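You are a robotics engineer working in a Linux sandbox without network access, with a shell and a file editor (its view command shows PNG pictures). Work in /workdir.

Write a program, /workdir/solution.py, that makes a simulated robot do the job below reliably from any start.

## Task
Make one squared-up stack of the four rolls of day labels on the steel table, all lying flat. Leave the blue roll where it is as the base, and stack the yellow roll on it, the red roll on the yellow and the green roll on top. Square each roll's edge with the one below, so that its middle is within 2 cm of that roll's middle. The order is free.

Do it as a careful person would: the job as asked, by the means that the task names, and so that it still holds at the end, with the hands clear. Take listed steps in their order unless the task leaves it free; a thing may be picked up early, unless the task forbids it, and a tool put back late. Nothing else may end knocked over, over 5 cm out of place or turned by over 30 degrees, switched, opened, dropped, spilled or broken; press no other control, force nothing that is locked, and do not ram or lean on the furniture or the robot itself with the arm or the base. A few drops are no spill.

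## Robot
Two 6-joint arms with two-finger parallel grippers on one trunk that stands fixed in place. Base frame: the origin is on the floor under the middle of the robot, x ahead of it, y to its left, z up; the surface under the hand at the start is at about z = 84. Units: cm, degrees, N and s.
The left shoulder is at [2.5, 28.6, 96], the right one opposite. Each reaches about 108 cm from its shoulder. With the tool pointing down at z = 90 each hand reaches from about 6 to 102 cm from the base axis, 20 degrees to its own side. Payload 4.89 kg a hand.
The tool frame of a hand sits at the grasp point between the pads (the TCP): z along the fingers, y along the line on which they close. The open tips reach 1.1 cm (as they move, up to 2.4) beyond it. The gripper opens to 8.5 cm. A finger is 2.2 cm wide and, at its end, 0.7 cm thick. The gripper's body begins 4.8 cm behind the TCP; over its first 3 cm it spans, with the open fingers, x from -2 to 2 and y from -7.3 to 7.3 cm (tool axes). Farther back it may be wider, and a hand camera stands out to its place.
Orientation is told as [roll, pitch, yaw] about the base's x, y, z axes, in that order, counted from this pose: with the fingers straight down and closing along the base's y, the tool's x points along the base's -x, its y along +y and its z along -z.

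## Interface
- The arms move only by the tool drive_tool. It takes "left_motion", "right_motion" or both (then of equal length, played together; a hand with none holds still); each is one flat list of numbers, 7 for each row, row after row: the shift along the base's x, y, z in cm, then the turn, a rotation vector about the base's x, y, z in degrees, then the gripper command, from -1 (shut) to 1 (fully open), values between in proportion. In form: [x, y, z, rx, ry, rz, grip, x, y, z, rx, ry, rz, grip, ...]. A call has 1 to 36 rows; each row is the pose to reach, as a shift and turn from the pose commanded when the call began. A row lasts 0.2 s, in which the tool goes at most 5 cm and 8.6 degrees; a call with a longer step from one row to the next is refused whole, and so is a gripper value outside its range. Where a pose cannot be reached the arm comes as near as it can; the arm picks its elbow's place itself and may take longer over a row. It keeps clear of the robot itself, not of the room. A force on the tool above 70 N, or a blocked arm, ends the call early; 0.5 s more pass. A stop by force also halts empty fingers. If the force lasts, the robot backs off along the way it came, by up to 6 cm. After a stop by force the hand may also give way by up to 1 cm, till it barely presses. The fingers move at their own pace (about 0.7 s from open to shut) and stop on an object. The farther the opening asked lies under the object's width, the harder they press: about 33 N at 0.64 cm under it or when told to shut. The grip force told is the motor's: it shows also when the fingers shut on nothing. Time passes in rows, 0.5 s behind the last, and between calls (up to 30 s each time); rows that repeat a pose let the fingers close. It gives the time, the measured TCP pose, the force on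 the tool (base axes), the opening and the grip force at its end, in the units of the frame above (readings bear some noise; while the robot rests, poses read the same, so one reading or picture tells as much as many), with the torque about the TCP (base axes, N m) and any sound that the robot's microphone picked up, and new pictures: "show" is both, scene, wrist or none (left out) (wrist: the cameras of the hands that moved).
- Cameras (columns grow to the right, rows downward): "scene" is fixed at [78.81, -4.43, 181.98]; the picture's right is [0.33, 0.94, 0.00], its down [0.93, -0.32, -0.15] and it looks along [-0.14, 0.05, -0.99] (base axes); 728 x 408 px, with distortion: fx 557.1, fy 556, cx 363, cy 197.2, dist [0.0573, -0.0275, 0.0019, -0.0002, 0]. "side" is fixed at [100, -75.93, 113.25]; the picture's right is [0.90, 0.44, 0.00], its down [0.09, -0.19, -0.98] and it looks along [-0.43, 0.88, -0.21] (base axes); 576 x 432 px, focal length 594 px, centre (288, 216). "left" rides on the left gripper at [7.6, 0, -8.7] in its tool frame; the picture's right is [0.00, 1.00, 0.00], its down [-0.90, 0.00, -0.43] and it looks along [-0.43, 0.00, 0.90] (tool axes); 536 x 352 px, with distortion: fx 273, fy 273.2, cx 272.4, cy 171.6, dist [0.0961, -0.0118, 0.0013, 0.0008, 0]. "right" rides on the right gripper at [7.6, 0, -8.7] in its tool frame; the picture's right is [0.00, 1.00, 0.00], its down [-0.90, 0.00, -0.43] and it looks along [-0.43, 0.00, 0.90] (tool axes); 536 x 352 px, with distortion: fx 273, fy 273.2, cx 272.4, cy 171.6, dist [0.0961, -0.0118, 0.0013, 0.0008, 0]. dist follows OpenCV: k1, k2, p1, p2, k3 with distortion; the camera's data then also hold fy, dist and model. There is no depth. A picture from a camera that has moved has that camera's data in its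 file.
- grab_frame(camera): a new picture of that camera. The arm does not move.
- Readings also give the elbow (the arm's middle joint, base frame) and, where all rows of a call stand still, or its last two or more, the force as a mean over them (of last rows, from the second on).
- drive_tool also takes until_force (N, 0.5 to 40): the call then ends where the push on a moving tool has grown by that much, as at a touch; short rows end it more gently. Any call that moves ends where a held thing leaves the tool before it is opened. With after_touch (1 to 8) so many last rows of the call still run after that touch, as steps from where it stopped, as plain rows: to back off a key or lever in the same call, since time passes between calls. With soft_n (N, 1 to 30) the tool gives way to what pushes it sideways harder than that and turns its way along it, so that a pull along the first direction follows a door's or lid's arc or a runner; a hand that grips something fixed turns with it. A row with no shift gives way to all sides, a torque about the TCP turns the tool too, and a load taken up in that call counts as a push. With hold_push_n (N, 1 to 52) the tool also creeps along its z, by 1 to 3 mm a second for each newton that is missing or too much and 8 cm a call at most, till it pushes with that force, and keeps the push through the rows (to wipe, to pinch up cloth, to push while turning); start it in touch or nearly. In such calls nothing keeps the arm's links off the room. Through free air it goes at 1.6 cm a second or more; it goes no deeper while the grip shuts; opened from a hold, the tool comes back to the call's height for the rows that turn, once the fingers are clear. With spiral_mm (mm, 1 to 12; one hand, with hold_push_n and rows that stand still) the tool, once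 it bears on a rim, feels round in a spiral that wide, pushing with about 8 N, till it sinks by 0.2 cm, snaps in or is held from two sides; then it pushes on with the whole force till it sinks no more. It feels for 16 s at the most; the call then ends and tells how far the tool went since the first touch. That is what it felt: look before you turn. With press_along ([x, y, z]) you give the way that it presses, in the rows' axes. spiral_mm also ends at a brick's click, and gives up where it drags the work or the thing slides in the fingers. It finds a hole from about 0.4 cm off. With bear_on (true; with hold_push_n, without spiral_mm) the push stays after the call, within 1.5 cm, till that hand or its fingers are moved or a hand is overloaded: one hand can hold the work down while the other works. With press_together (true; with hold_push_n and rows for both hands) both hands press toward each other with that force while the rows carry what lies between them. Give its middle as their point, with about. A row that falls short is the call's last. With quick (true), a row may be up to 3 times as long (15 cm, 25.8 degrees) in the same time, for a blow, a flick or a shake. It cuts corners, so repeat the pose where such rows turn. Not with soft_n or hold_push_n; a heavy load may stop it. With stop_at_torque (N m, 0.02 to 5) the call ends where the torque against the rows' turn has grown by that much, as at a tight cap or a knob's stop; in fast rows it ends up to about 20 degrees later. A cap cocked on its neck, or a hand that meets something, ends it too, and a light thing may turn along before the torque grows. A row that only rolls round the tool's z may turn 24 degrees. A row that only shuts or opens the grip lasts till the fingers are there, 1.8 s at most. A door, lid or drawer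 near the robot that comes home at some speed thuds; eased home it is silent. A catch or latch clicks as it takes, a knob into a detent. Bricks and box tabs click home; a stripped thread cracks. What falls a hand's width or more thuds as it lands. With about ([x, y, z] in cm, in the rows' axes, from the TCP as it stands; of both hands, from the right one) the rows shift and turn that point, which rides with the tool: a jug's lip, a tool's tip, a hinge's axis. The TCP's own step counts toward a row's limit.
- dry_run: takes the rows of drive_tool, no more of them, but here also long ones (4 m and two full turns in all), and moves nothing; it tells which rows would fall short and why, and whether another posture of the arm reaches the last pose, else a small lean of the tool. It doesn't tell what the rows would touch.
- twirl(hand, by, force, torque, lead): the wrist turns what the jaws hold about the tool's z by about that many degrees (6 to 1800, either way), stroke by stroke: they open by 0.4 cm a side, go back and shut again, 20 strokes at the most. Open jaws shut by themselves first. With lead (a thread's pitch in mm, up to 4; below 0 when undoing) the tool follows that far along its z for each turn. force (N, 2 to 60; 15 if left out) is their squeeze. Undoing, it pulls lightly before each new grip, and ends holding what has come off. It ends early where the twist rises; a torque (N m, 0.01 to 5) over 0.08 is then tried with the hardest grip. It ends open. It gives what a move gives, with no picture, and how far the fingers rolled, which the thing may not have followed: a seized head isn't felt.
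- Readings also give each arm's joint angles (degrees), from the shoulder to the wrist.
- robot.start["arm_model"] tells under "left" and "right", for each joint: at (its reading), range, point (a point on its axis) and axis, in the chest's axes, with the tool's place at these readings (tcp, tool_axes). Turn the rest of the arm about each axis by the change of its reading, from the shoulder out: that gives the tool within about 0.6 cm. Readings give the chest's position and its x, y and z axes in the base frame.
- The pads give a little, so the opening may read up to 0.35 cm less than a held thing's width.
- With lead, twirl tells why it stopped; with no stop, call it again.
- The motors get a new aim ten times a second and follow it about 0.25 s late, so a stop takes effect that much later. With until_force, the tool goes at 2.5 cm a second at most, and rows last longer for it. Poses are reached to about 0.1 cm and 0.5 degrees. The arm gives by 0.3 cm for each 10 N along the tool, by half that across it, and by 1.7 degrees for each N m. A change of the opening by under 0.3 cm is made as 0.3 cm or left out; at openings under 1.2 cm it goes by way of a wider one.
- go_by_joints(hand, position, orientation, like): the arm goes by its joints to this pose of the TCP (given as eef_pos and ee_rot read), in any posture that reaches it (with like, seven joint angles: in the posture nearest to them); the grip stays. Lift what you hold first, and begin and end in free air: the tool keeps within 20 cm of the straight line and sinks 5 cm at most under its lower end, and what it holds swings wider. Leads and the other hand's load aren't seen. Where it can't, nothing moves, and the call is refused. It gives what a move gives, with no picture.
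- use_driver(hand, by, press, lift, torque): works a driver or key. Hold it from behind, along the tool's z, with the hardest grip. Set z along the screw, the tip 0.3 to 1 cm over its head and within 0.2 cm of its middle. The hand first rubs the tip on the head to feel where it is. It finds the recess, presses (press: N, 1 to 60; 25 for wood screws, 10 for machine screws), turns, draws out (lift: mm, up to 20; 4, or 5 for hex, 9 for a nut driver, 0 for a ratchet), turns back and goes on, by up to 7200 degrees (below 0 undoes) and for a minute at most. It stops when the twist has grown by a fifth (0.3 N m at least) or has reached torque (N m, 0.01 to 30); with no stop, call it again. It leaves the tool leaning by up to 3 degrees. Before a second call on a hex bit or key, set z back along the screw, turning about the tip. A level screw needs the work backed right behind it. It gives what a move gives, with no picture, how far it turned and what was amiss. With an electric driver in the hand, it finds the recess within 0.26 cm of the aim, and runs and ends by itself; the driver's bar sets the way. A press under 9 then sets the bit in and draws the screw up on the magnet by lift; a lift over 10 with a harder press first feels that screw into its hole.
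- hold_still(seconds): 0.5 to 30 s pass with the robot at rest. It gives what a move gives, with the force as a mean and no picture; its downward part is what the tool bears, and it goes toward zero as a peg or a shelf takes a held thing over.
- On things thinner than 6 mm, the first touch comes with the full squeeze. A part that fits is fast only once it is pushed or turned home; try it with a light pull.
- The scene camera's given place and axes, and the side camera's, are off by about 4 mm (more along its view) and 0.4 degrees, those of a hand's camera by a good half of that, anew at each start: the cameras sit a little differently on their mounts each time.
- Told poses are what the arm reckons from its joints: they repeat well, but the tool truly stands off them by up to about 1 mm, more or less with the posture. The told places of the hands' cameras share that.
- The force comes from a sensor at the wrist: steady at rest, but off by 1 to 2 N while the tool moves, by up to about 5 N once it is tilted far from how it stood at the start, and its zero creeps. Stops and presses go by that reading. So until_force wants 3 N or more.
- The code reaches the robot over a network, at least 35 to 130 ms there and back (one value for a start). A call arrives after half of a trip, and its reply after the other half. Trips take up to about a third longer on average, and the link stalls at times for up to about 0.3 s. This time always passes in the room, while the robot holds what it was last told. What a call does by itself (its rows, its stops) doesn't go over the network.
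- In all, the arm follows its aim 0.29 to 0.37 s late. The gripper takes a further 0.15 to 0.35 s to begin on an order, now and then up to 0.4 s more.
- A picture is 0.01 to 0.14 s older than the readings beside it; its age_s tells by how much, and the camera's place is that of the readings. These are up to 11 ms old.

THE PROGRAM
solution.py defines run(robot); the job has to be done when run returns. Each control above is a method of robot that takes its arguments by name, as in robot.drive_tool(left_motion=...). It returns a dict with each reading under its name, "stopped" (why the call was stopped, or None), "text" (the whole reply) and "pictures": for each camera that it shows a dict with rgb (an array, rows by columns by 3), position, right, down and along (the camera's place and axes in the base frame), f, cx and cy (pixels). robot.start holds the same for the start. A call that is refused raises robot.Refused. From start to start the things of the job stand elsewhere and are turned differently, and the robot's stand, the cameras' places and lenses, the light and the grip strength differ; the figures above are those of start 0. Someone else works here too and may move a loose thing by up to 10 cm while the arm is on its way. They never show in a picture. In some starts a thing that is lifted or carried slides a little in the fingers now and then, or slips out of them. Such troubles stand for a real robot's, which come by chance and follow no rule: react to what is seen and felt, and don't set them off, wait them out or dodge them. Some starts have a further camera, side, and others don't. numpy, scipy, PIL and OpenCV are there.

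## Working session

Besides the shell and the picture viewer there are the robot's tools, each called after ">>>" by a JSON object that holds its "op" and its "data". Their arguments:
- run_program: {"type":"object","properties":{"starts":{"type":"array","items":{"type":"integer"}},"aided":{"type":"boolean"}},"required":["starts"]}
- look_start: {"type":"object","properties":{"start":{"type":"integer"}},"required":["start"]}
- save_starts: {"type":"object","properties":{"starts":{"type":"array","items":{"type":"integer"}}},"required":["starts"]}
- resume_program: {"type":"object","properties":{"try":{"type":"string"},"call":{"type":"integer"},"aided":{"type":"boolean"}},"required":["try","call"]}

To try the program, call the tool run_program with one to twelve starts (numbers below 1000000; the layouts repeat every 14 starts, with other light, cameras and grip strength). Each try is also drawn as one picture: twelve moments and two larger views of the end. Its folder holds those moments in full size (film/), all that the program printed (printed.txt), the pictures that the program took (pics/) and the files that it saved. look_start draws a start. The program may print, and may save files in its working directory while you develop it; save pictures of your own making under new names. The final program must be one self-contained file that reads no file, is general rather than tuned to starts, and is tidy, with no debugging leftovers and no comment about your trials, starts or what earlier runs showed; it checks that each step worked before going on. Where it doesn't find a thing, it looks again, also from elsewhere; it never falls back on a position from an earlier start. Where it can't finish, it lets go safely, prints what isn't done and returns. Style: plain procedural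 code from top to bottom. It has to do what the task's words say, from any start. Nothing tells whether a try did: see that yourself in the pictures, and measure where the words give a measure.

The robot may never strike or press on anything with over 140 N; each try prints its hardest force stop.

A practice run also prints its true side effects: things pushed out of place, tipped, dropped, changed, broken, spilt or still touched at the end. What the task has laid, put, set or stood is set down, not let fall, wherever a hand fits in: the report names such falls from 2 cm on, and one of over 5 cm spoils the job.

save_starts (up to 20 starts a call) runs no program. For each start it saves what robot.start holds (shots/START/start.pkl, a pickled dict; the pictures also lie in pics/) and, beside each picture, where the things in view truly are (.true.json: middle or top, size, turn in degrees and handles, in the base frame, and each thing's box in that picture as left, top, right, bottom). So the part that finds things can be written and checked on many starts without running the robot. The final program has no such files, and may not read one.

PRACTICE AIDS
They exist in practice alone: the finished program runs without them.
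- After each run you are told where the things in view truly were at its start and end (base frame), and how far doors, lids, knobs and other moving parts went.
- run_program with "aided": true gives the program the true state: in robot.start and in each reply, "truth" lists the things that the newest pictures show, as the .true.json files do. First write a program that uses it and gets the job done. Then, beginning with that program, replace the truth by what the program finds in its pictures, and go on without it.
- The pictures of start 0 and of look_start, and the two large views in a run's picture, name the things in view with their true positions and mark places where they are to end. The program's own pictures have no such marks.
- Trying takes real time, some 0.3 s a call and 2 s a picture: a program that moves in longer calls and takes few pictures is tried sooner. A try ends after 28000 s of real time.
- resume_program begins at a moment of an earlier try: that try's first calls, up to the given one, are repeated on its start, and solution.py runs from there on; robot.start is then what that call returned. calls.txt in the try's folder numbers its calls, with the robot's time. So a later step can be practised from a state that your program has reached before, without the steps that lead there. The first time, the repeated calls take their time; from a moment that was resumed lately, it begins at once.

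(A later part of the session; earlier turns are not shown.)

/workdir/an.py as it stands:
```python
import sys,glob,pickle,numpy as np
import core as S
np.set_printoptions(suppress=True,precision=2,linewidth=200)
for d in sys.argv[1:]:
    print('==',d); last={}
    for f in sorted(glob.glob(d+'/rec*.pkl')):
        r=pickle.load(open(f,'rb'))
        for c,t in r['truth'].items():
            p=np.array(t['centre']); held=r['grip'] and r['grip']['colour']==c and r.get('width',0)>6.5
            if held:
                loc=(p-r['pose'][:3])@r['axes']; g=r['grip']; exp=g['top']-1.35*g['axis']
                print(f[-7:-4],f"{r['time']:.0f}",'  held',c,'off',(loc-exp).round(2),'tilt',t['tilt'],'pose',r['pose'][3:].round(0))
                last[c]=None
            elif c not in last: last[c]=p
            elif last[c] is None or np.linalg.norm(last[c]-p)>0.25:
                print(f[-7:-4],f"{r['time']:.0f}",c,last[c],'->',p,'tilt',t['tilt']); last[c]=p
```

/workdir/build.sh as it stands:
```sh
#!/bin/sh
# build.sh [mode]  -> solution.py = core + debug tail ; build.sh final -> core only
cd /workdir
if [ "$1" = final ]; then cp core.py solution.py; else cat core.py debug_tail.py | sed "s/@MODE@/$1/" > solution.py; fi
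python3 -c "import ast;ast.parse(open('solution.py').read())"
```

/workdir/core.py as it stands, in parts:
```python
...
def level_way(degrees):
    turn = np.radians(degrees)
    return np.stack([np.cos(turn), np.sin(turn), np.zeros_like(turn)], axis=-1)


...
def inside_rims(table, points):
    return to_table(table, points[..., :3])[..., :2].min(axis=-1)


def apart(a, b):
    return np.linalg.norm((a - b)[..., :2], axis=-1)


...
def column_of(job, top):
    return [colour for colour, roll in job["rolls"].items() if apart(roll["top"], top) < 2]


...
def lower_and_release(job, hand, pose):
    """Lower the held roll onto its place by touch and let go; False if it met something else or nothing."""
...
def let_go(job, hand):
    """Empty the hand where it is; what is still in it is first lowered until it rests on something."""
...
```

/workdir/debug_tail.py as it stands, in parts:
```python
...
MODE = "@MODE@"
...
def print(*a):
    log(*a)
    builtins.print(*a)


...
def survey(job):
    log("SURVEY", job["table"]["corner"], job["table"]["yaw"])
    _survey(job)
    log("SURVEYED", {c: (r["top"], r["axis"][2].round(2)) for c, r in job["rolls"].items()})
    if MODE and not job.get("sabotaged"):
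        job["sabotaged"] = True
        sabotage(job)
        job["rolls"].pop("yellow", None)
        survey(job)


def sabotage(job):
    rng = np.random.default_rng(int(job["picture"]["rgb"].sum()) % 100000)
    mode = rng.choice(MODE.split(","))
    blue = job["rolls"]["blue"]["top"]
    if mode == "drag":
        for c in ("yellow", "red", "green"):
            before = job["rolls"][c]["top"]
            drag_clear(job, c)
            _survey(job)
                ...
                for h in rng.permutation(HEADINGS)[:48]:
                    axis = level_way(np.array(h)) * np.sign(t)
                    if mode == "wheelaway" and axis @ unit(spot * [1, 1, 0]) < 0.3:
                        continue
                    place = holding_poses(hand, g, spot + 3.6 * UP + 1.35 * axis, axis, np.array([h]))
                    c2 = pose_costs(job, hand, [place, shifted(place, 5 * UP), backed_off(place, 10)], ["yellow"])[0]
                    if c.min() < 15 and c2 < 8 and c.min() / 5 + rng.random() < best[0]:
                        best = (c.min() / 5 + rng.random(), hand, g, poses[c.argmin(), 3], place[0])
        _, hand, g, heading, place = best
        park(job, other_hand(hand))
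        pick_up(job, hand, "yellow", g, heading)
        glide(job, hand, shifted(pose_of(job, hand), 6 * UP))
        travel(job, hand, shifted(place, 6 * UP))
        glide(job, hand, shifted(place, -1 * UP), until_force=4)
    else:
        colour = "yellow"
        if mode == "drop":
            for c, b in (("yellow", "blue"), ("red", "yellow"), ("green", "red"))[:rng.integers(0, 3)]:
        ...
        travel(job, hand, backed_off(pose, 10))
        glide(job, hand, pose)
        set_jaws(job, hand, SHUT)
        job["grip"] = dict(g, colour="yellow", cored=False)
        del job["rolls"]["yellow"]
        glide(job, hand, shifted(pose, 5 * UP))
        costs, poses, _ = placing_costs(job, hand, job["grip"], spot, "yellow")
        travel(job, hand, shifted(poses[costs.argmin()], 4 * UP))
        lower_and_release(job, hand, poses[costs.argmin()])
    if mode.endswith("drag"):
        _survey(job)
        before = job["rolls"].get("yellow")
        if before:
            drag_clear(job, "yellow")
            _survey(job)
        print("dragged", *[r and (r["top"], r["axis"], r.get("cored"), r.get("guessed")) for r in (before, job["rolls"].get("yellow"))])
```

```bash
cd /workdir && grep -v "^  *[0-9.]* \(left\|right\) to" runs/012_start38/log.txt | grep -v "seen \[\] " | sed "s/, 'blue': .*//" | cut -c1-170 | sed -n 18,150p
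```

```text
   seen ['yellow'] height 1
 PIC 7 right {'yellow': [81.4, -24.1, 85.3]
   ring yellow [ 81.59 -24.09  86.77]  q 2.59 d 14 
   seen ['yellow'] height 1
sabotage flip yellow
flip cost 4.862562753578882
SURVEY [ 55. -49.   0.] 0.0
 PIC 8 scene {'yellow': [59.6, -16.7, 87.6, 90]
 PIC 9 left {'yellow': [59.6, -16.7, 87.6, 90]
   ring blue [64.73  4.26 86.67]  q 2.90 d 32 
   ring green [82.92 16.33 86.76]  q 2.77 d 41 
   seen ['blue', 'green'] height 1
 PIC 10 left {'yellow': [59.6, -16.7, 87.6, 90]
   ring red [80.74 43.34 86.81]  q 2.70 d 32 
   ring green [83.07 16.91 86.7 ]  q 2.13 d 40 
   seen ['green', 'red'] height 1
 PIC 11 left {'yellow': [59.6, -16.7, 87.6, 90]
 PIC 12 right {'yellow': [59.6, -16.7, 87.6, 90]
 PIC 13 left {'yellow': [59.6, -16.7, 87.6, 90]
   ring red [80.48 43.51 86.75]  q 2.70 d 36 
   seen ['red'] height 1
 PIC 14 left {'yellow': [59.6, -16.7, 87.6, 90]
   ring red [80.57 43.52 86.79]  q 2.55 d 48 
   seen ['red'] height 1
 PIC 15 left {'yellow': [59.6, -16.7, 87.6, 90]
 PIC 16 left {'yellow': [59.6, -16.7, 87.6, 90]
   ring green [83.15 16.78 86.69]  q 2.82 d 41 
   ring red [80.75 43.23 86.85]  q 2.75 d 33 
   seen ['green', 'red'] height 1
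SURVEYED {'green': (array([83.  , 16.69, 86.7 ]), np.float64(1.0))
plan yellow [64.73  4.26 86.7 ] 9.8 right -30 0 159.9960815799279
 PIC 17 right {'yellow': [59.6, -16.7, 87.6, 90]
The yellow roll is not as it was last seen.
 PIC 18 right {'yellow': [59.6, -16.7, 87.6, 90]
   ring blue [64.3   4.32 86.94]  q 2.93 d 41 
   ring yellow [ 60.47 -17.18  87.54] [ 0.88 -0.48 -0.  ] q 2.39 d 32 PLAIN
   seen ['blue'] height 1
SURVEY [ 55. -49.   0.] 0.0
 PIC 19 scene {'yellow': [59.6, -16.7, 87.6, 90]
 PIC 20 left {'yellow': [59.6, -16.7, 87.6, 90]
   ring green [83.03 16.68 86.8 ]  q 2.75 d 32 
   ring blue [64.86  4.57 86.63]  q 2.38 d 25 
   seen ['blue', 'green'] height 1
 PIC 21 left {'yellow': [59.6, -16.7, 87.6, 90]
   ring red [80.75 43.31 86.81]  q 2.73 d 32 
   ring green [82.92 16.94 86.75]  q 2.14 d 40 
   seen ['green', 'red'] height 1
 PIC 22 left {'yellow': [59.6, -16.7, 87.6, 90]
 PIC 23 left {'yellow': [59.6, -16.7, 87.6, 90]
 PIC 24 right {'yellow': [59.6, -16.7, 87.6, 90]
   ring yellow [ 60.72 -16.87  87.51] [ 0.87 -0.49  0.01] q 2.33 d 31 PLAIN
 PIC 25 left {'yellow': [59.6, -16.7, 87.6, 90]
   ring red [80.47 43.49 86.76]  q 2.73 d 36 
   seen ['red'] height 1
 PIC 26 left {'yellow': [59.6, -16.7, 87.6, 90]
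 PIC 27 left {'yellow': [59.6, -16.7, 87.6, 90]
   ring red [80.38 43.48 86.91]  q 2.58 d 49 
   seen ['red'] height 1
 PIC 28 left {'yellow': [59.6, -16.7, 87.6, 90]
 PIC 29 right {'yellow': [59.6, -16.7, 87.6, 90]
   ring blue [64.28  4.36 86.93]  q 2.97 d 40 
   ring yellow [ 60.55 -17.21  87.63] [ 0.88 -0.48 -0.01] q 2.37 d 30 PLAIN
   seen ['blue'] height 1
 PIC 30 left {'yellow': [59.6, -16.7, 87.6, 90]
   ring green [83.1  16.79 86.77]  q 2.78 d 41 
   ring red [80.86 43.23 86.82]  q 2.73 d 33 
   seen ['green', 'red'] height 1
 PIC 31 right {'yellow': [59.6, -16.7, 87.6, 90]
   ring blue [64.47  4.32 86.78]  q 2.73 d 44 
   seen ['blue'] height 1
SURVEYED {'green': (array([83.03, 16.68, 86.7 ]), np.float64(1.0))
plan yellow [64.86  4.57 86.7 ] 15.7 right 40 0 340.0361241064996
plan yellow [ 67. -12.  84.] 15.1 right 40 0 340.0361241064996
plan yellow [82. -2. 84.] 15.1 right 40 0 340.0361241064996
plan yellow [ 77. -12.  84.] 15.1 right 40 0 340.0361241064996
 PIC 32 right {'yellow': [59.6, -16.7, 87.6, 90]
   ring yellow [ 60.51 -17.25  87.72] [ 0.87 -0.49 -0.  ] q 2.47 d 17 PLAIN
The yellow roll is not as it was last seen.
 PIC 33 right {'yellow': [59.6, -16.7, 87.6, 90]
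SURVEY [ 55. -49.   0.] 0.0
 PIC 34 scene {'yellow': [59.6, -16.7, 87.6, 90]
 PIC 35 left {'yellow': [59.6, -16.7, 87.6, 90]
   ring blue [64.73  4.24 86.69]  q 2.88 d 32 
   ring green [82.81 16.34 86.82]  q 2.78 d 40 
   seen ['blue', 'green'] height 1
 PIC 36 left {'yellow': [59.6, -16.7, 87.6, 90]
   ring red [80.81 43.33 86.8 ]  q 2.73 d 32 
   ring green [82.96 16.94 86.75]  q 2.08 d 40 
   seen ['green', 'red'] height 1
 PIC 37 left {'yellow': [59.6, -16.7, 87.6, 90]
 PIC 38 left {'yellow': [59.6, -16.7, 87.6, 90]
   ring red [80.52 43.6  86.71]  q 2.75 d 38 
   seen ['red'] height 1
 PIC 39 right {'yellow': [59.6, -16.7, 87.6, 90]
 PIC 40 left {'yellow': [59.6, -16.7, 87.6, 90]
   ring red [80.51 43.6  86.71]  q 2.63 d 36 
   seen ['red'] height 1
 PIC 41 left {'yellow': [59.6, -16.7, 87.6, 90]
 PIC 42 left {'yellow': [59.6, -16.7, 87.6, 90]
   ring red [80.18 43.45 86.99]  q 2.68 d 49 
   seen ['red'] height 1
 PIC 43 left {'yellow': [59.6, -16.7, 87.6, 90]
 PIC 44 right {'yellow': [59.6, -16.7, 87.6, 90]
   ring blue [64.23  4.38 86.91]  q 2.92 d 40 
   seen ['blue'] height 1
 PIC 45 left {'yellow': [59.6, -16.7, 87.6, 90]
   ring green [83.09 16.84 86.71]  q 2.80 d 41 
   ring red [80.85 43.28 86.79]  q 2.73 d 33 
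   seen ['green', 'red'] height 1
 PIC 46 right {'yellow': [59.6, -16.7, 87.6, 90]
   ring blue [64.44  4.31 86.81]  q 2.72 d 44 
   seen ['blue'] height 1
SURVEYED {'green': (array([83.03, 16.68, 86.7 ]), np.float64(1.0))
plan yellow [64.73  4.24 86.7 ] 20.7 right -30 0 160.16403630702968
plan yellow [ 67. -12.  84.] 21.1 right -30 0 160.16403630702968
plan yellow [82. -2. 84.] 20.6 right -30 0 160.16403630702968
plan yellow [ 77. -12.  84.] 20.6 right -30 0 160.16403630702968
 PIC 47 right {'yellow': [59.6, -16.7, 87.6, 90]
The yellow roll is not as it was last seen.
 PIC 48 right {'yellow': [59.6, -16.7, 87.6, 90]
SURVEY [ 55. -49.   0.] 0.0
 PIC 49 scene {'yellow': [59.6, -16.7, 87.6, 90]
 PIC 50 left {'yellow': [59.6, -16.7, 87.6, 90]
   ring green [83.04 16.68 86.81]  q 2.75 d 32 
   ring blue [64.84  4.6  86.68]  q 2.37 d 25 
   seen ['blue', 'green'] height 1
 PIC 51 left {'yellow': [59.6, -16.7, 87.6, 90]
   ring red [80.73 43.29 86.82]  q 2.73 d 32 
   ring green [82.99 16.88 86.7 ]  q 2.14 d 40 
   seen ['green', 'red'] height 1
 PIC 52 left {'yellow': [59.6, -16.7, 87.6, 90]
 PIC 53 left {'yellow': [59.6, -16.7, 87.6, 90]
 PIC 54 right {'yellow': [59.6, -16.7, 87.6, 90]
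```

```bash
cd /workdir && grep -A14 "flip cost" runs/012_start38/log.txt | cut -c1-220; python3 - <<'EOF'
d=open('debug_tail.py').read()
d=d.replace('''        lower_and_release(job, hand, poses[costs.argmin()])
''','''        if not lower_and_release(job, hand, poses[costs.argmin()]):
            let_go(job, hand)
''')
d=d.replace('''        _, hand, g, heading, place = best
''','''        if len(best) == 1:
            print("no sabotage")
            return
        _, hand, g, heading, place = best
''')
open('debug_tail.py','w').write(d)
EOF
for s in 35 40 41 42; do echo == $s; grep "^plan yellow\|SURVEY \|not as\|slipped\|sabot" runs/012_start$s/log.txt | cut -c1-100; done; ./build.sh flip,wheelaway,wheel
```

```text
flip cost 4.862562753578882
    67.4 right to [ 82.9  -8.7  97.5 292.  -15. ] err [-0.01 -0.01 -0.02 -0.15  0.3 ] F [0.2, 0.4, 0.6] w 8.47   
    69.4 right to [ 82.4  -7.5  87.6 292.  -15. ] err [-0.05  0.02  0.02 -0.13 -0.4 ] F [-0.4, 0.2, 0.2] w 8.47   
    70.7 right to [ 82.3  -7.4  87.6 291.9 -15.4] err [ 0.01 -0.01  0.01  0.    0.  ] F [-0.4, -0.1, 0.3] w 0.0   
    72.3 right to [ 82.4  -7.5  92.6 292.  -15. ] err [-0.    0.   -0.01  0.27  0.2 ] F [-0.1, 0.3, -0.1] w 0.0   
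    76.9 right to [ 74.6  -9.7  91.9 221.1  17.6] err [ 0.03  0.05 -0.02 -0.34 -0.1 ] F [0.6, -0.2, -0.8] w 0.0   
    81.5 right to [ 66.8 -11.9  91.3 150.   50. ] err [-0.   -0.04 -0.05  0.04 -0.1 ] F [-0.8, -1.0, 0.5] w 0.0   
    82.8 right to [ 66.8 -11.9  89.8 150.   50. ] err [-0.01 -0.03  0.01  0.05  0.  ] F [-0.3, -1.0, 0.2] w 0.0   
SURVEY [ 55. -49.   0.] 0.0
    87.2 right to [ 38.  -28.6 108.  180.    0. ] err [-0.01  0.03  0.05  0.    0.  ] F [0.0, 0.4, 0.1] w 0.0   
 PIC 8 scene {'yellow': [59.6, -16.7, 87.6, 90], 'blue': [64.4, 4.4, 85.3], 'red': [80.5, 43.0, 85.3], 'green': [82.7, 16.5, 85.3]}
    91.6 left to [ 55.6  15.2 102.5 130.  -24.4] err [-0.03 -0.02 -0.01  0.24  0.1 ] F [1.0, 1.4, -0.1] w 8.53   
 PIC 9 left {'yellow': [59.6, -16.7, 87.6, 90], 'blue': [64.4, 4.4, 85.3], 'red': [80.5, 43.0, 85.3], 'green': [82.7, 16.5, 85.3]}
   ring blue [64.73  4.26 86.67]  q 2.90 d 32 
   ring green [82.92 16.33 86.76]  q 2.77 d 41 
== 35
SURVEY [ 55.  -53.5   0. ] 0.0
sabotage flip yellow
SURVEY [ 55.  -53.5   0. ] 0.0
plan yellow [74.65  9.94 86.7 ] 3.6 left -30 0 88.05490899334949
== 40
SURVEY [81.32 -2.83  0.  ] 45.0
sabotage wheelaway yellow
SURVEY [81.32 -2.83  0.  ] 45.0
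plan yellow [80.8  23.67 86.7 ] 1.8 left -30 0 211.69953147173183
== 41
SURVEY [ 55.  -53.5   0. ] 0.0
sabotage flip yellow
SURVEY [ 55.  -53.5   0. ] 0.0
plan yellow [ 95.08 -18.33  86.7 ] 3.6 right 45 0 237.76200382900024
The yellow roll slipped out of the fingers.
SURVEY [ 55.  -53.5   0. ] 0.0
plan yellow [ 95.08 -18.96  86.7 ] 3.6 right 45 0 238.45846099471896
== 42
SURVEY [ 55.  -47.5   0. ] 0.0
sabotage flip yellow
SURVEY [ 55.  -47.5   0. ] 0.0
plan yellow [67.  14.5 84. ] 3.0 left -30 -90 110.0
The yellow roll slipped out of the fingers.
SURVEY [ 55.  -47.5   0. ] 0.0
plan yellow [67.  14.5 84. ] 3.0 left -30 -90 115.0
plan yellow [ 78.63 -18.19  86.7 ] 4.0 left 45 0 86.96693835589305
The red roll slipped out of the fingers.
SURVEY [ 55.  -47.5   0. ] 0.0
```

>>> {"op": "run_program", "data": {"starts": [38,43,44,45,46,47], "aided": true}}

```text
start 38: the program ran to its end; ended at 229 s after 89 calls; force stops 0; side effects: none; picture: runs/013_start38/film.png
truly, at the start (base frame, cm): tuesday label roll middle [81.4, -24.1, 85.3], turned -84.0 degrees; monday label roll middle [64.4, 4.4, 85.3], turned -121.0 degrees; wednesday label roll middle [80.5, 43.0, 85.3], turned 64.0 degrees; friday label roll middle [82.7, 16.5, 85.3], turned -77.0 degrees
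truly, at the end (base frame, cm): tuesday label roll middle [64.4, 4.4, 88.0], turned -83.0 degrees; monday label roll middle [64.4, 4.4, 85.3], turned -121.0 degrees; wednesday label roll middle [64.5, 4.5, 90.7], turned -5.0 degrees; friday label roll middle [64.5, 4.4, 93.4], turned -83.0 degrees
truly, parts that move: dishwasher lift door slides from 0 (shut) to 440 (open) mm: 0 at the start, 0 to 0 on the way, 0 at the end
sabotage wheelaway yellow
The four rolls are stacked.

start 43: the program ran to its end; ended at 314 s after 118 calls; force stops 0; side effects: none; picture: runs/013_start43/film.png
truly, at the start (base frame, cm): tuesday label roll middle [25.1, -70.6, 85.3], turned 25.0 degrees; monday label roll middle [39.0, -47.0, 85.3], turned 138.0 degrees; wednesday label roll middle [65.6, -27.3, 85.3], turned 157.0 degrees; friday label roll middle [58.2, -73.5, 85.3], turned 1.0 degrees
truly, at the end (base frame, cm): tuesday label roll middle [39.0, -47.0, 88.0], turned -158.0 degrees; monday label roll middle [39.0, -47.0, 85.3], turned 138.0 degrees; wednesday label roll middle [38.9, -47.0, 90.7], turned 157.0 degrees; friday label roll middle [39.0, -47.1, 93.4], turned 28.0 degrees
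sabotage flip yellow
flip cost 4.434430343332102
The four rolls are stacked.

start 44: the program ran to its end; ended at 234 s after 87 calls; force stops 0; side effects: none; picture: runs/013_start44/film.png
truly, at the start (base frame, cm): tuesday label roll middle [76.5, -32.1, 85.3], turned -110.0 degrees; monday label roll middle [97.9, -12.1, 85.3], turned -114.0 degrees; wednesday label roll middle [70.9, 12.6, 85.3], turned 32.0 degrees; friday label roll middle [90.3, -36.6, 85.3], turned 134.0 degrees
truly, at the end (base frame, cm): tuesday label roll middle [97.9, -12.1, 88.0], turned -95.0 degrees; monday label roll middle [97.9, -12.1, 85.3], turned -114.0 degrees; wednesday label roll middle [97.8, -12.2, 90.7], turned 32.0 degrees; friday label roll middle [97.7, -12.2, 93.4], turned 139.0 degrees
sabotage flip yellow
The four rolls are stacked.

start 45: the program ran to its end; ended at 327 s after 116 calls; force stops 0; side effects: none; picture: runs/013_start45/film.png
truly, at the start (base frame, cm): tuesday label roll middle [92.5, -38.0, 85.3], turned -150.0 degrees; monday label roll middle [100.1, 11.5, 85.3], turned -54.0 degrees; wednesday label roll middle [85.0, 12.9, 85.3], turned 77.0 degrees; friday label roll middle [101.0, -13.1, 85.3], turned -149.0 degrees
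truly, at the end (base frame, cm): tuesday label roll middle [100.1, 11.3, 88.0], turned -116.0 degrees; monday label roll middle [100.1, 11.5, 85.3], turned -54.0 degrees; wednesday label roll middle [100.1, 11.3, 90.7], turned 67.0 degrees; friday label roll middle [100.1, 11.4, 93.4], turned -78.0 degrees
truly, parts that move: dishwasher lift door slides from 0 (shut) to 440 (open) mm: 0 at the start, 0 to 0 on the way, 0 at the end
sabotage wheel yellow
The four rolls are stacked.

start 46: the program ran to its end; ended at 270 s after 105 calls; force stops 0; side effects: none; picture: runs/013_start46/film.png
truly, at the start (base frame, cm): tuesday label roll middle [81.9, 1.9, 85.3], turned -45.0 degrees; monday label roll middle [82.8, 33.7, 85.3], turned -139.0 degrees; wednesday label roll middle [68.2, 34.4, 85.3], turned -65.0 degrees; friday label roll middle [93.0, 17.4, 85.3], turned 52.0 degrees; dishwasher lift door middle [65.5, 75.5, 112.1], slid to 0.0 (shut 0.0, open 44.0)
truly, at the end (base frame, cm): tuesday label roll middle [82.8, 33.7, 88.0], turned 6.0 degrees; monday label roll middle [82.8, 33.7, 85.3], turned -139.0 degrees; wednesday label roll middle [82.8, 33.7, 90.7], turned -25.0 degrees; friday label roll middle [82.8, 33.6, 93.4], turned 83.0 degrees
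truly, parts that move: dishwasher lift door slides from 0 (shut) to 440 (open) mm: 0 at the start, 0 to 0 on the way, 0 at the end
sabotage wheel yellow
The four rolls are stacked.

start 47: the program ran to its end; ended at 426 s after 153 calls; force stops 0; side effects: none; picture: runs/013_start47/film.png
truly, at the start (base frame, cm): tuesday label roll middle [83.0, -41.3, 85.3], turned -153.0 degrees; monday label roll middle [89.2, -29.1, 85.3], turned -150.0 degrees; wednesday label roll middle [62.2, 10.4, 85.3], turned 25.0 degrees; friday label roll middle [103.3, 4.2, 85.3], turned 118.0 degrees
truly, at the end (base frame, cm): tuesday label roll middle [89.0, -29.1, 88.0], turned -163.0 degrees; monday label roll middle [89.2, -29.1, 85.3], turned -150.0 degrees; wednesday label roll middle [89.1, -29.1, 90.7], turned 36.0 degrees; friday label roll middle [89.1, -29.2, 93.4], turned 66.0 degrees
truly, parts that move: dishwasher lift door slides from 0 (shut) to 440 (open) mm: 0 at the start, 0 to 0 on the way, 0 at the end
sabotage wheel yellow
The green roll slipped out of the fingers.
The green roll slipped out of the fingers.
The four rolls are stacked.
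```

```bash
cd /workdir && for s in 43 44 45 46 47; do echo == $s; grep "^plan yellow\|SURVEY \|not as\|slipped\|sabot" runs/013_start$s/log.txt | cut -c1-100; done; python3 - <<'EOF'
d=open('debug_tail.py').read()
d=d.replace('''    if MODE and not job.get("sabotaged"):''','''    if MODE and MODE != "shift" and not job.get("sabotaged"):''')
d=d.replace('''def sabotage(job):''','''_move = move_roll


def move_roll(job, colour, base):
    if MODE == "shift" and job.get("shifts", 0) < 5 and base:
        rng = np.random.default_rng(int(job["picture"]["rgb"].sum()) % 100000)
        if rng.random() < 0.7:
            job["shifts"] = job.get("shifts", 0) + 1
            group = column_of(job, job["rolls"][base]["top"]) if rng.random() < 0.5 else [colour]
            for _ in range(50):
                shift = level_way(np.array(rng.uniform(0, 360))) * rng.uniform(3, 10)
                new = job["rolls"][group[0]]["top"] + shift
                if inside_rims(job["table"], new) > 7 and all(apart(new, r["top"]) > 9 for c, r in job["rolls"].items() if c not in group):
                    for c in group:
                        job["rolls"][c] = dict(job["rolls"][c], top=job["rolls"][c]["top"] + shift)
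                    print("belief shifted", group, shift)
                    break
    return _move(job, colour, base)


def sabotage(job):''')
open('debug_tail.py','w').write(d)
EOF
./build.sh shift
```

```text
== 43
SURVEY [ -3.18 -80.6    0.  ] -45.25
sabotage flip yellow
SURVEY [ -3.18 -80.6    0.  ] -45.25
plan yellow [ 63.44 -45.53  84.  ] 2.2 right -30 -90 105.0
plan yellow [ 38.62 -47.27  86.7 ] 3.7 right 55 0 75.13343840484012
== 44
SURVEY [ 54.5 -49.    0. ] 0.0
sabotage flip yellow
SURVEY [ 54.5 -49.    0. ] 0.0
plan yellow [ 97.97 -12.03  86.7 ] 3.1 right -30 0 79.5090353013869
== 45
SURVEY [ 55.  -54.5   0. ] 0.0
sabotage wheel yellow
SURVEY [ 55.  -54.5   0. ] 0.0
plan yellow [99.66 11.63 86.7 ] 4.0 left 50 0 97.07778954726658
== 46
SURVEY [ 54.53 -53.98   0.  ] -0.5
sabotage wheel yellow
SURVEY [ 54.53 -53.98   0.  ] -0.5
plan yellow [82.99 33.7  86.7 ] inf None None None None
plan yellow [66.98 -2.08 84.  ] 2.5 right -30 0 120.44079879147053
plan yellow [82.99 33.7  86.7 ] 1.6 left 20 0 115.0
== 47
SURVEY [ 54.5 -54.5   0. ] 0.0
sabotage wheel yellow
SURVEY [ 54.5 -54.5   0. ] 0.0
plan yellow [ 89.05 -29.    86.7 ] inf None None None None
plan yellow [66.5 -7.5 84. ] inf None None None None
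plan yellow [76.5 -2.5 84. ] inf None None None None
plan yellow [76.5 -7.5 84. ] inf None None None None
SURVEY [ 54.5 -54.5   0. ] 0.0
plan yellow [ 89.13 -29.04  86.7 ] 3.0 right -30 0 72.53526956207439
The green roll slipped out of the fingers.
SURVEY [ 54.5 -54.5   0. ] 0.0
The green roll slipped out of the fingers.
SURVEY [ 54.5 -54.5   0. ] 0.0
```

>>> {"op": "run_program", "data": {"starts": [48,49,50,51,52,53,54,55], "aided": true}}

```text
start 48: the program ran to its end; ended at 265 s after 115 calls; force stops 0; side effects: none; picture: runs/014_start48/film.png
truly, at the start (base frame, cm): tuesday label roll middle [70.2, -30.9, 85.3], turned 174.0 degrees; monday label roll middle [87.7, 11.7, 85.3], turned 90.0 degrees; wednesday label roll middle [80.2, 1.8, 85.3], turned -86.0 degrees; friday label roll middle [97.2, 14.6, 85.3], turned 180.0 degrees
truly, at the end (base frame, cm): tuesday label roll middle [87.7, 11.7, 88.0], turned 155.0 degrees; monday label roll middle [87.7, 11.7, 85.3], turned 90.0 degrees; wednesday label roll middle [87.7, 11.7, 90.7], turned -113.0 degrees; friday label roll middle [87.5, 11.8, 93.4], turned -139.0 degrees
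belief shifted ['blue'] [-5.46 -0.33  0.  ]
belief shifted ['yellow'] [4.35 1.68 0.  ]
The yellow roll is not as it was last seen.
belief shifted ['yellow'] [4.83 5.1  0.  ]
The yellow roll is not as it was last seen.
belief shifted ['blue'] [-6.57 -0.52  0.  ]
belief shifted ['red'] [ 5.58 -0.78  0.  ]
The red roll is not as it was last seen.
The four rolls are stacked.

start 49: the program ran to its end; ended at 321 s after 127 calls; force stops 0; side effects: none; picture: runs/014_start49/film.png
truly, at the start (base frame, cm): tuesday label roll middle [80.4, -47.8, 85.3], turned -2.0 degrees; monday label roll middle [74.6, 10.0, 85.3], turned 161.0 degrees; wednesday label roll middle [93.2, 15.4, 85.3], turned 32.0 degrees; friday label roll middle [103.2, -26.9, 85.3], turned 99.0 degrees
truly, at the end (base frame, cm): tuesday label roll middle [74.6, 10.0, 88.0], turned -62.0 degrees; monday label roll middle [74.6, 10.0, 85.3], turned 161.0 degrees; wednesday label roll middle [74.6, 9.9, 90.7], turned 11.0 degrees; friday label roll middle [74.6, 9.8, 93.4], turned 150.0 degrees
belief shifted ['blue'] [-2.74  6.1   0.  ]
belief shifted ['blue', 'yellow', 'red'] [ 5.18 -5.19  0.  ]
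belief shifted ['green'] [ 1.24 -8.27  0.  ]
The green roll is not as it was last seen.
belief shifted ['green'] [-2.61 -4.15  0.  ]
The green roll is not as it was last seen.
belief shifted ['blue', 'yellow', 'red'] [-4.79  1.49  0.  ]
The four rolls are stacked.

start 50: the program ran to its end; ended at 379 s after 170 calls; force stops 0; side effects: none; picture: runs/014_start50/film.png
truly, at the start (base frame, cm): tuesday label roll middle [82.8, -42.4, 85.3], turned -30.0 degrees; monday label roll middle [76.9, 12.5, 85.3], turned 43.0 degrees; wednesday label roll middle [96.2, 27.3, 85.3], turned 91.0 degrees; friday label roll middle [93.3, 4.6, 85.3], turned 166.0 degrees
truly, at the end (base frame, cm): tuesday label roll middle [76.9, 12.5, 88.0], turned -19.0 degrees; monday label roll middle [76.9, 12.5, 85.3], turned 43.0 degrees; wednesday label roll middle [76.8, 12.5, 90.7], turned 37.0 degrees; friday label roll middle [76.8, 12.5, 93.4], turned -159.0 degrees
belief shifted ['blue'] [-1.6  -2.91  0.  ]
belief shifted ['blue', 'yellow'] [ 1.61 -5.84  0.  ]
belief shifted ['blue', 'yellow'] [6.37 7.26 0.  ]
belief shifted ['blue', 'yellow'] [-7.14 -4.55  0.  ]
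belief shifted ['blue', 'yellow'] [ 7.44 -0.33  0.  ]
The four rolls are stacked.

start 51: the program ran to its end; ended at 309 s after 136 calls; force stops 0; side effects: none; picture: runs/014_start51/film.png
truly, at the start (base frame, cm): tuesday label roll middle [69.1, -33.3, 85.3], turned -116.0 degrees; monday label roll middle [70.5, -9.2, 85.3], turned 124.0 degrees; wednesday label roll middle [77.1, 14.2, 85.3], turned 93.0 degrees; friday label roll middle [97.4, -14.0, 85.3], turned 19.0 degrees
truly, at the end (base frame, cm): tuesday label roll middle [70.1, -7.3, 88.0], turned -170.0 degrees; monday label roll middle [70.2, -7.2, 85.3], turned 128.0 degrees; wednesday label roll middle [70.2, -7.3, 90.7], turned 113.0 degrees; friday label roll middle [70.3, -7.3, 93.4], turned 45.0 degrees
belief shifted ['blue'] [-3.52  8.41  0.  ]
belief shifted ['blue', 'yellow'] [ 4.85 -8.66  0.  ]
belief shifted ['green'] [-5.41  4.85  0.  ]
The green roll is not as it was last seen.
belief shifted ['green'] [ 4.22 -6.28  0.  ]
The green roll is not as it was last seen.
The four rolls are stacked.

start 52: the program ran to its end; ended at 160 s after 68 calls; force stops 0; side effects: none; picture: runs/014_start52/film.png
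truly, at the start (base frame, cm): tuesday label roll middle [81.4, -24.1, 85.3], turned -84.0 degrees; monday label roll middle [64.4, 4.4, 85.3], turned -121.0 degrees; wednesday label roll middle [80.5, 43.0, 85.3], turned 64.0 degrees; friday label roll middle [82.7, 16.5, 85.3], turned -77.0 degrees
truly, at the end (base frame, cm): tuesday label roll middle [64.3, 4.3, 88.0], turned -84.0 degrees; monday label roll middle [64.4, 4.4, 85.3], turned -121.0 degrees; wednesday label roll middle [64.3, 4.3, 90.7], turned 134.0 degrees; friday label roll middle [64.3, 4.3, 93.4], turned -77.0 degrees
truly, parts that move: dishwasher lift door slides from 0 (shut) to 440 (open) mm: 0 at the start, 0 to 0 on the way, 0 at the end
belief shifted ['blue'] [-1.34 -2.74  0.  ]
The four rolls are stacked.

start 53: the program ran to its end; ended at 306 s after 129 calls; force stops 0; side effects: none; picture: runs/014_start53/film.png
truly, at the start (base frame, cm): tuesday label roll middle [79.1, -40.1, 85.3], turned -94.0 degrees; monday label roll middle [89.9, -26.7, 85.3], turned -132.0 degrees; wednesday label roll middle [78.5, 10.4, 85.3], turned 66.0 degrees; friday label roll middle [92.9, 4.8, 85.3], turned 124.0 degrees
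truly, at the end (base frame, cm): tuesday label roll middle [89.9, -26.7, 88.0], turned -135.0 degrees; monday label roll middle [89.9, -26.7, 85.3], turned -132.0 degrees; wednesday label roll middle [90.0, -26.7, 90.7], turned 112.0 degrees; friday label roll middle [90.0, -26.7, 93.4], turned 108.0 degrees
belief shifted ['blue'] [-8.24 -2.    0.  ]
belief shifted ['blue', 'yellow'] [-5.9 -2.1  0. ]
belief shifted ['red'] [-3.82  5.51  0.  ]
The red roll is not as it was last seen.
belief shifted ['blue', 'yellow'] [-0.93  3.98  0.  ]
belief shifted ['red'] [ 2.62 -2.49  0.  ]
The red roll is not as it was last seen.
The four rolls are stacked.

start 54: the program ran to its end; ended at 376 s after 161 calls; force stops 0; side effects: none; picture: runs/014_start54/film.png
truly, at the start (base frame, cm): tuesday label roll middle [56.0, 35.4, 85.3], turned 40.0 degrees; monday label roll middle [81.0, 23.8, 85.3], turned 109.0 degrees; wednesday label roll middle [61.8, 49.6, 85.3], turned 14.0 degrees; friday label roll middle [99.9, 30.2, 85.3], turned -148.0 degrees
truly, at the end (base frame, cm): tuesday label roll middle [81.0, 23.7, 88.0], turned 105.0 degrees; monday label roll middle [81.0, 23.8, 85.3], turned 109.0 degrees; wednesday label roll middle [81.1, 23.8, 90.7], turned 45.0 degrees; friday label roll middle [81.2, 23.8, 93.4], turned -60.0 degrees
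belief shifted ['blue'] [-2.47  4.65  0.  ]
belief shifted ['blue', 'yellow', 'red'] [ 0.67 -4.59  0.  ]
The green roll slipped out of the fingers.
belief shifted ['green'] [8.26 4.12 0.  ]
The green roll is not as it was last seen.
belief shifted ['blue', 'yellow', 'red'] [ 3.33 -2.69  0.  ]
The green roll slipped out of the fingers.
The green roll slipped out of the fingers.
belief shifted ['blue', 'yellow', 'red'] [0.77 9.07 0.  ]
The green roll slipped out of the fingers.
The four rolls are stacked.

start 55: the program ran to its end; ended at 433 s after 178 calls; force stops 0; side effects: none; picture: runs/014_start55/film.png
truly, at the start (base frame, cm): tuesday label roll middle [63.8, -24.4, 85.3], turned -155.0 degrees; monday label roll middle [95.2, -18.6, 85.3], turned 164.0 degrees; wednesday label roll middle [63.2, 10.9, 85.3], turned 167.0 degrees; friday label roll middle [105.3, 10.8, 85.3], turned 58.0 degrees
truly, at the end (base frame, cm): tuesday label roll middle [95.2, -18.7, 88.0], turned -147.0 degrees; monday label roll middle [95.2, -18.6, 85.3], turned 164.0 degrees; wednesday label roll middle [95.2, -18.8, 90.7], turned 122.0 degrees; friday label roll middle [95.1, -18.9, 93.4], turned -23.0 degrees
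belief shifted ['blue'] [-4.55  6.04  0.  ]
belief shifted ['blue'] [ 4.99 -5.27  0.  ]
belief shifted ['blue'] [ 0.4  -5.14  0.  ]
belief shifted ['blue', 'yellow'] [ 7.83 -4.61  0.  ]
belief shifted ['red'] [ 6.71 -5.85  0.  ]
The red roll is not as it was last seen.
The four rolls are stacked.
```

```bash
cd /workdir && python3 an.py runs/014_start51 | head -20; sed "s/, 'red': .*//" runs/014_start51/log.txt | cut -c1-200 | sed -n 8,70p
```

```text
== runs/014_start51
008 54   held yellow off [-0.33 -0.07  0.33] tilt 1 pose [180.   0.]
009 57   held yellow off [-0.37 -0.05  0.02] tilt 1 pose [180.   0.]
010 61   held yellow off [-0.39 -0.01 -0.04] tilt 1 pose [200.  -0.]
011 68   held yellow off [-0.42 -0.04  0.07] tilt 0 pose [195.   0.]
011 68 blue [70.5 -9.2 85.3] -> [70.5 -7.9 85.3] tilt 0
012 83 yellow None -> [ 71.4 -16.4  85.3] tilt 0
012 83 blue [70.5 -7.9 85.3] -> [70.4 -7.3 85.3] tilt 0
018 124   held yellow off [-0.24 -0.02 -0.  ] tilt 1 pose [170.   0.]
019 136 yellow None -> [70.4 -7.4 88. ] tilt 0
022 155   held red off [-0.41 -0.03  0.16] tilt 0 pose [195. -10.]
023 159   held red off [-0.38 -0.03  0.11] tilt 0 pose [195. -10.]
024 164   held red off [-0.24  0.01 -0.02] tilt 26 pose [195. -10.]
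025 168 yellow [70.4 -7.4 88. ] -> [70.1 -7.3 88. ] tilt 0
025 168   held red off [-0.34 -0.17 -0.07] tilt 3 pose [240. -36.]
026 184 red None -> [71.1  3.7 85.3] tilt 0
031 222   held red off [-0.28 -0.06  0.13] tilt 0 pose [200.  -0.]
032 233 red None -> [70.2 -7.3 90.7] tilt 0
039 275   held green off [0.03 0.01 1.23] tilt 2 pose [220. -20.]
040 288 green None -> [70.3 -7.3 93.4] tilt 0
   ring red [76.97 14.39 86.63]  q 2.70 d 33 
   ring blue [70.51 -9.15 86.52]  q 2.65 d 39 
   seen ['blue', 'red'] height 1
   seen [] height 1
    22.0 left to [ 82.4  -5.8 100.4 150.  -32.4] err [ 0.03 -0.1   0.02 -0.1   0.1 ] F [0.0, 0.8, 0.0] w 8.53   
 PIC 4 left {'yellow': [69.1, -33.3, 85.3], 'blue': [70.5, -9.2, 85.3]
   ring green [ 97.19 -13.74  86.68]  q 2.75 d 33 
   seen ['green'] height 1
    27.2 left to [ 59.1 -22.3 102.5 130.  -24.4] err [-0.02  0.02 -0.05  0.02 -0.2 ] F [1.2, -0.6, 0.2] w 8.53   
 PIC 5 left {'yellow': [69.1, -33.3, 85.3], 'blue': [70.5, -9.2, 85.3]
   ring yellow [ 69.07 -33.13  86.52]  q 3.00 d 33 
   seen ['yellow'] height 1
   seen [] height 1
SURVEYED {'red': (array([76.97, 14.39, 86.7 ]), np.float64(1.0)), 'blue': (array([70.51, -9.15, 86.7 ]), np.float64(1.0)), 'green': (array([ 97.19, -13.74,  86.7 ]), np.float64(1.0)), 'yellow': (array
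belief shifted ['blue'] [-3.52  8.41  0.  ]
plan yellow [66.99 -0.74 86.7 ] 0.2 right 0 0 180.0
    36.3 left to [ 38.   28.6 108.  180.    0. ] err [ 0.03  0.03  0.11 -0.4   0.1 ] F [0.4, -0.2, -0.4] w 8.53   
    40.1 right to [ 69.1 -33.1  96.1 180.    0. ] err [-0.02  0.04  0.03  0.    0.  ] F [0.0, 0.3, -0.2] w 8.53   
 PIC 6 right {'yellow': [69.1, -33.3, 85.3], 'blue': [70.5, -9.2, 85.3]
   ring yellow [ 68.75 -33.31  86.7 ]  q 3.00 d 20 
   seen ['yellow'] height 1
    43.0 right to [ 68.7 -33.3  90.1 180.    0. ] err [ 0.04  0.04 -0.02  0.    0.  ] F [0.1, 0.4, -0.1] w 8.53   
 PIC 7 right {'yellow': [69.1, -33.3, 85.3], 'blue': [70.5, -9.2, 85.3]
   ring yellow [ 68.74 -33.28  86.69]  q 3.00 d 14 
   seen ['yellow'] height 1
    45.5 right to [ 68.7 -33.3  89.6 180.    0. ] err [-0.08 -0.06  0.02  0.    0.  ] F [0.4, 0.5, 0.3] w 8.53   
    47.6 right to [ 68.7 -33.3  86.1 180.    0. ] err [0.05 0.01 0.03 0.   0.  ] F [0.0, 0.4, 0.3] w 8.53 {'until_force': 5}  
    49.5 right to [ 68.8 -33.3  86.1 180.    0. ] err [0.   0.   0.04 0.   0.  ] F [0.3, 0.4, 0.0] w 7.16   
    51.0 right to [ 68.8 -33.3  90.2 180.    0. ] err [-0.03  0.   -0.07  0.    0.  ] F [-0.1, 0.2, -1.1] w 7.16   
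    54.0 right to [ 70.2  -8.7  92.8 180.    0. ] err [ 0.02  0.01 -0.02  0.    0.  ] F [-0.1, -0.1, -0.8] w 7.16   
 PIC 8 right {'yellow': [70.5, -8.8, 91.7], 'blue': [70.5, -9.2, 85.3]
   seen [] height 1
   grip [ 0.06 -0.02  0.28] 0.0
    57.0 right to [ 70.2  -8.7  98.8 180.    0. ] err [0.04 0.01 0.05 0.   0.  ] F [0.3, -0.1, -1.2] w 7.16   
 PIC 9 right {'yellow': [70.5, -8.8, 97.8], 'blue': [70.5, -9.2, 85.3]
   seen [] height 1
   grip [ 0.04 -0.    0.05] 0.0
    61.0 right to [ 71.1  -7.9  90.4 200.    0. ] err [-0.03 -0.05  0.01  0.   -0.2 ] F [0.6, 0.3, -0.8] w 7.16   
 PIC 10 right {'yellow': [71.4, -7.9, 89.4], 'blue': [70.5, -9.2, 85.3]
   seen [] height 1
   grip [-0.02  0.05 -0.09] 0.0
    64.2 right to [ 71.1 -16.5  88.8 200.    0. ] err [ 0.05  0.03  0.27  0.1  -0.2 ] F [0.0, 0.9, 5.2] w 7.16   
    65.4 right to [ 71.1 -16.5  87.  200.    0. ] err [0.05 0.   1.98 0.1  0.  ] F [0.2, 0.2, -1.2] w 7.16 {'until_force': 4} stopped in row 2 (right hand): the force on the tool changed by as muc 
    66.7 right to [ 71.1 -16.5  88.8 200.    0. ] err [-0.03  0.02  0.03  0.1   0.  ] F [0.5, 0.1, -0.7] w 7.16   
    68.5 right to [ 71.9  -8.   90.3 195.    0. ] err [-0.04 -0.01  0.02 -0.4   0.2 ] F [0.2, 0.2, -1.0] w 7.16   
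 PIC 11 right {'yellow': [72.2, -7.9, 89.3], 'blue': [70.5, -7.9, 85.3]
   seen [] height 1
   grip [-0.04 -0.04  0.04] 0.0
    71.5 right to [ 71.  -16.5  88.9 195.    0. ] err [ 0.06  0.04 -0.02  0.2   0.  ] F [0.4, 0.3, -1.0] w 7.16   
    73.0 right to [ 71.  -16.5  87.1 195.    0. ] err [-0.06 -0.05  0.03  0.2   0.2 ] F [0.0, 0.0, -0.5] w 7.16 {'until_force': 4}  
    75.6 right to [ 71.  -16.5  85.3 195.    0. ] err [ 0.03  0.06  1.15 -0.3  -0.2 ] F [0.4, 0.2, 0.1] w 7.16 {'until_force': 3.5} stopped in row 10 (right hand): the force on the tool changed by as 
    76.8 right to [ 71.1 -16.4  86.4 194.7  -0.2] err [-0.01  0.01 -0.01  0.    0.3 ] F [0.3, 0.2, -0.6] w 8.53   
    78.7 right to [ 71.  -16.5  96.4 195.    0. ] err [-0.01 -0.03 -0.02  0.2  -0.3 ] F [0.4, 0.0, -0.5] w 8.53   
SURVEY [ 59.  -53.5   0. ] 0.0
    82.8 right to [ 38.  -28.6 108.  180.    0. ] err [ 0.01 -0.02  0.02 -0.1   0.  ] F [0.6, 0.0, -0.5] w 8.53   
 PIC 12 scene {'yellow': [71.4, -16.4, 85.3], 'blue': [70.4, -7.3, 85.3]
    86.7 left to [ 60.4  17.2 100.4 170.  -32.4] err [-0.03 -0.01  0.03 -0.1  -0.1 ] F [-0.7, 2.2, -0.5] w 8.53   
 PIC 13 left {'yellow': [71.4, -16.4, 85.3], 'blue': [70.4, -7.3, 85.3]
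   ring blue [70.22 -7.04 86.7 ]  q 2.82 d 38 
   ring red [76.92 14.38 86.66]  q 2.67 d 33 
   seen ['blue', 'red'] height 1
   ring blue [70.27 -7.11 86.66]  q 2.68 d 38 
   seen ['blue'] height 1
```

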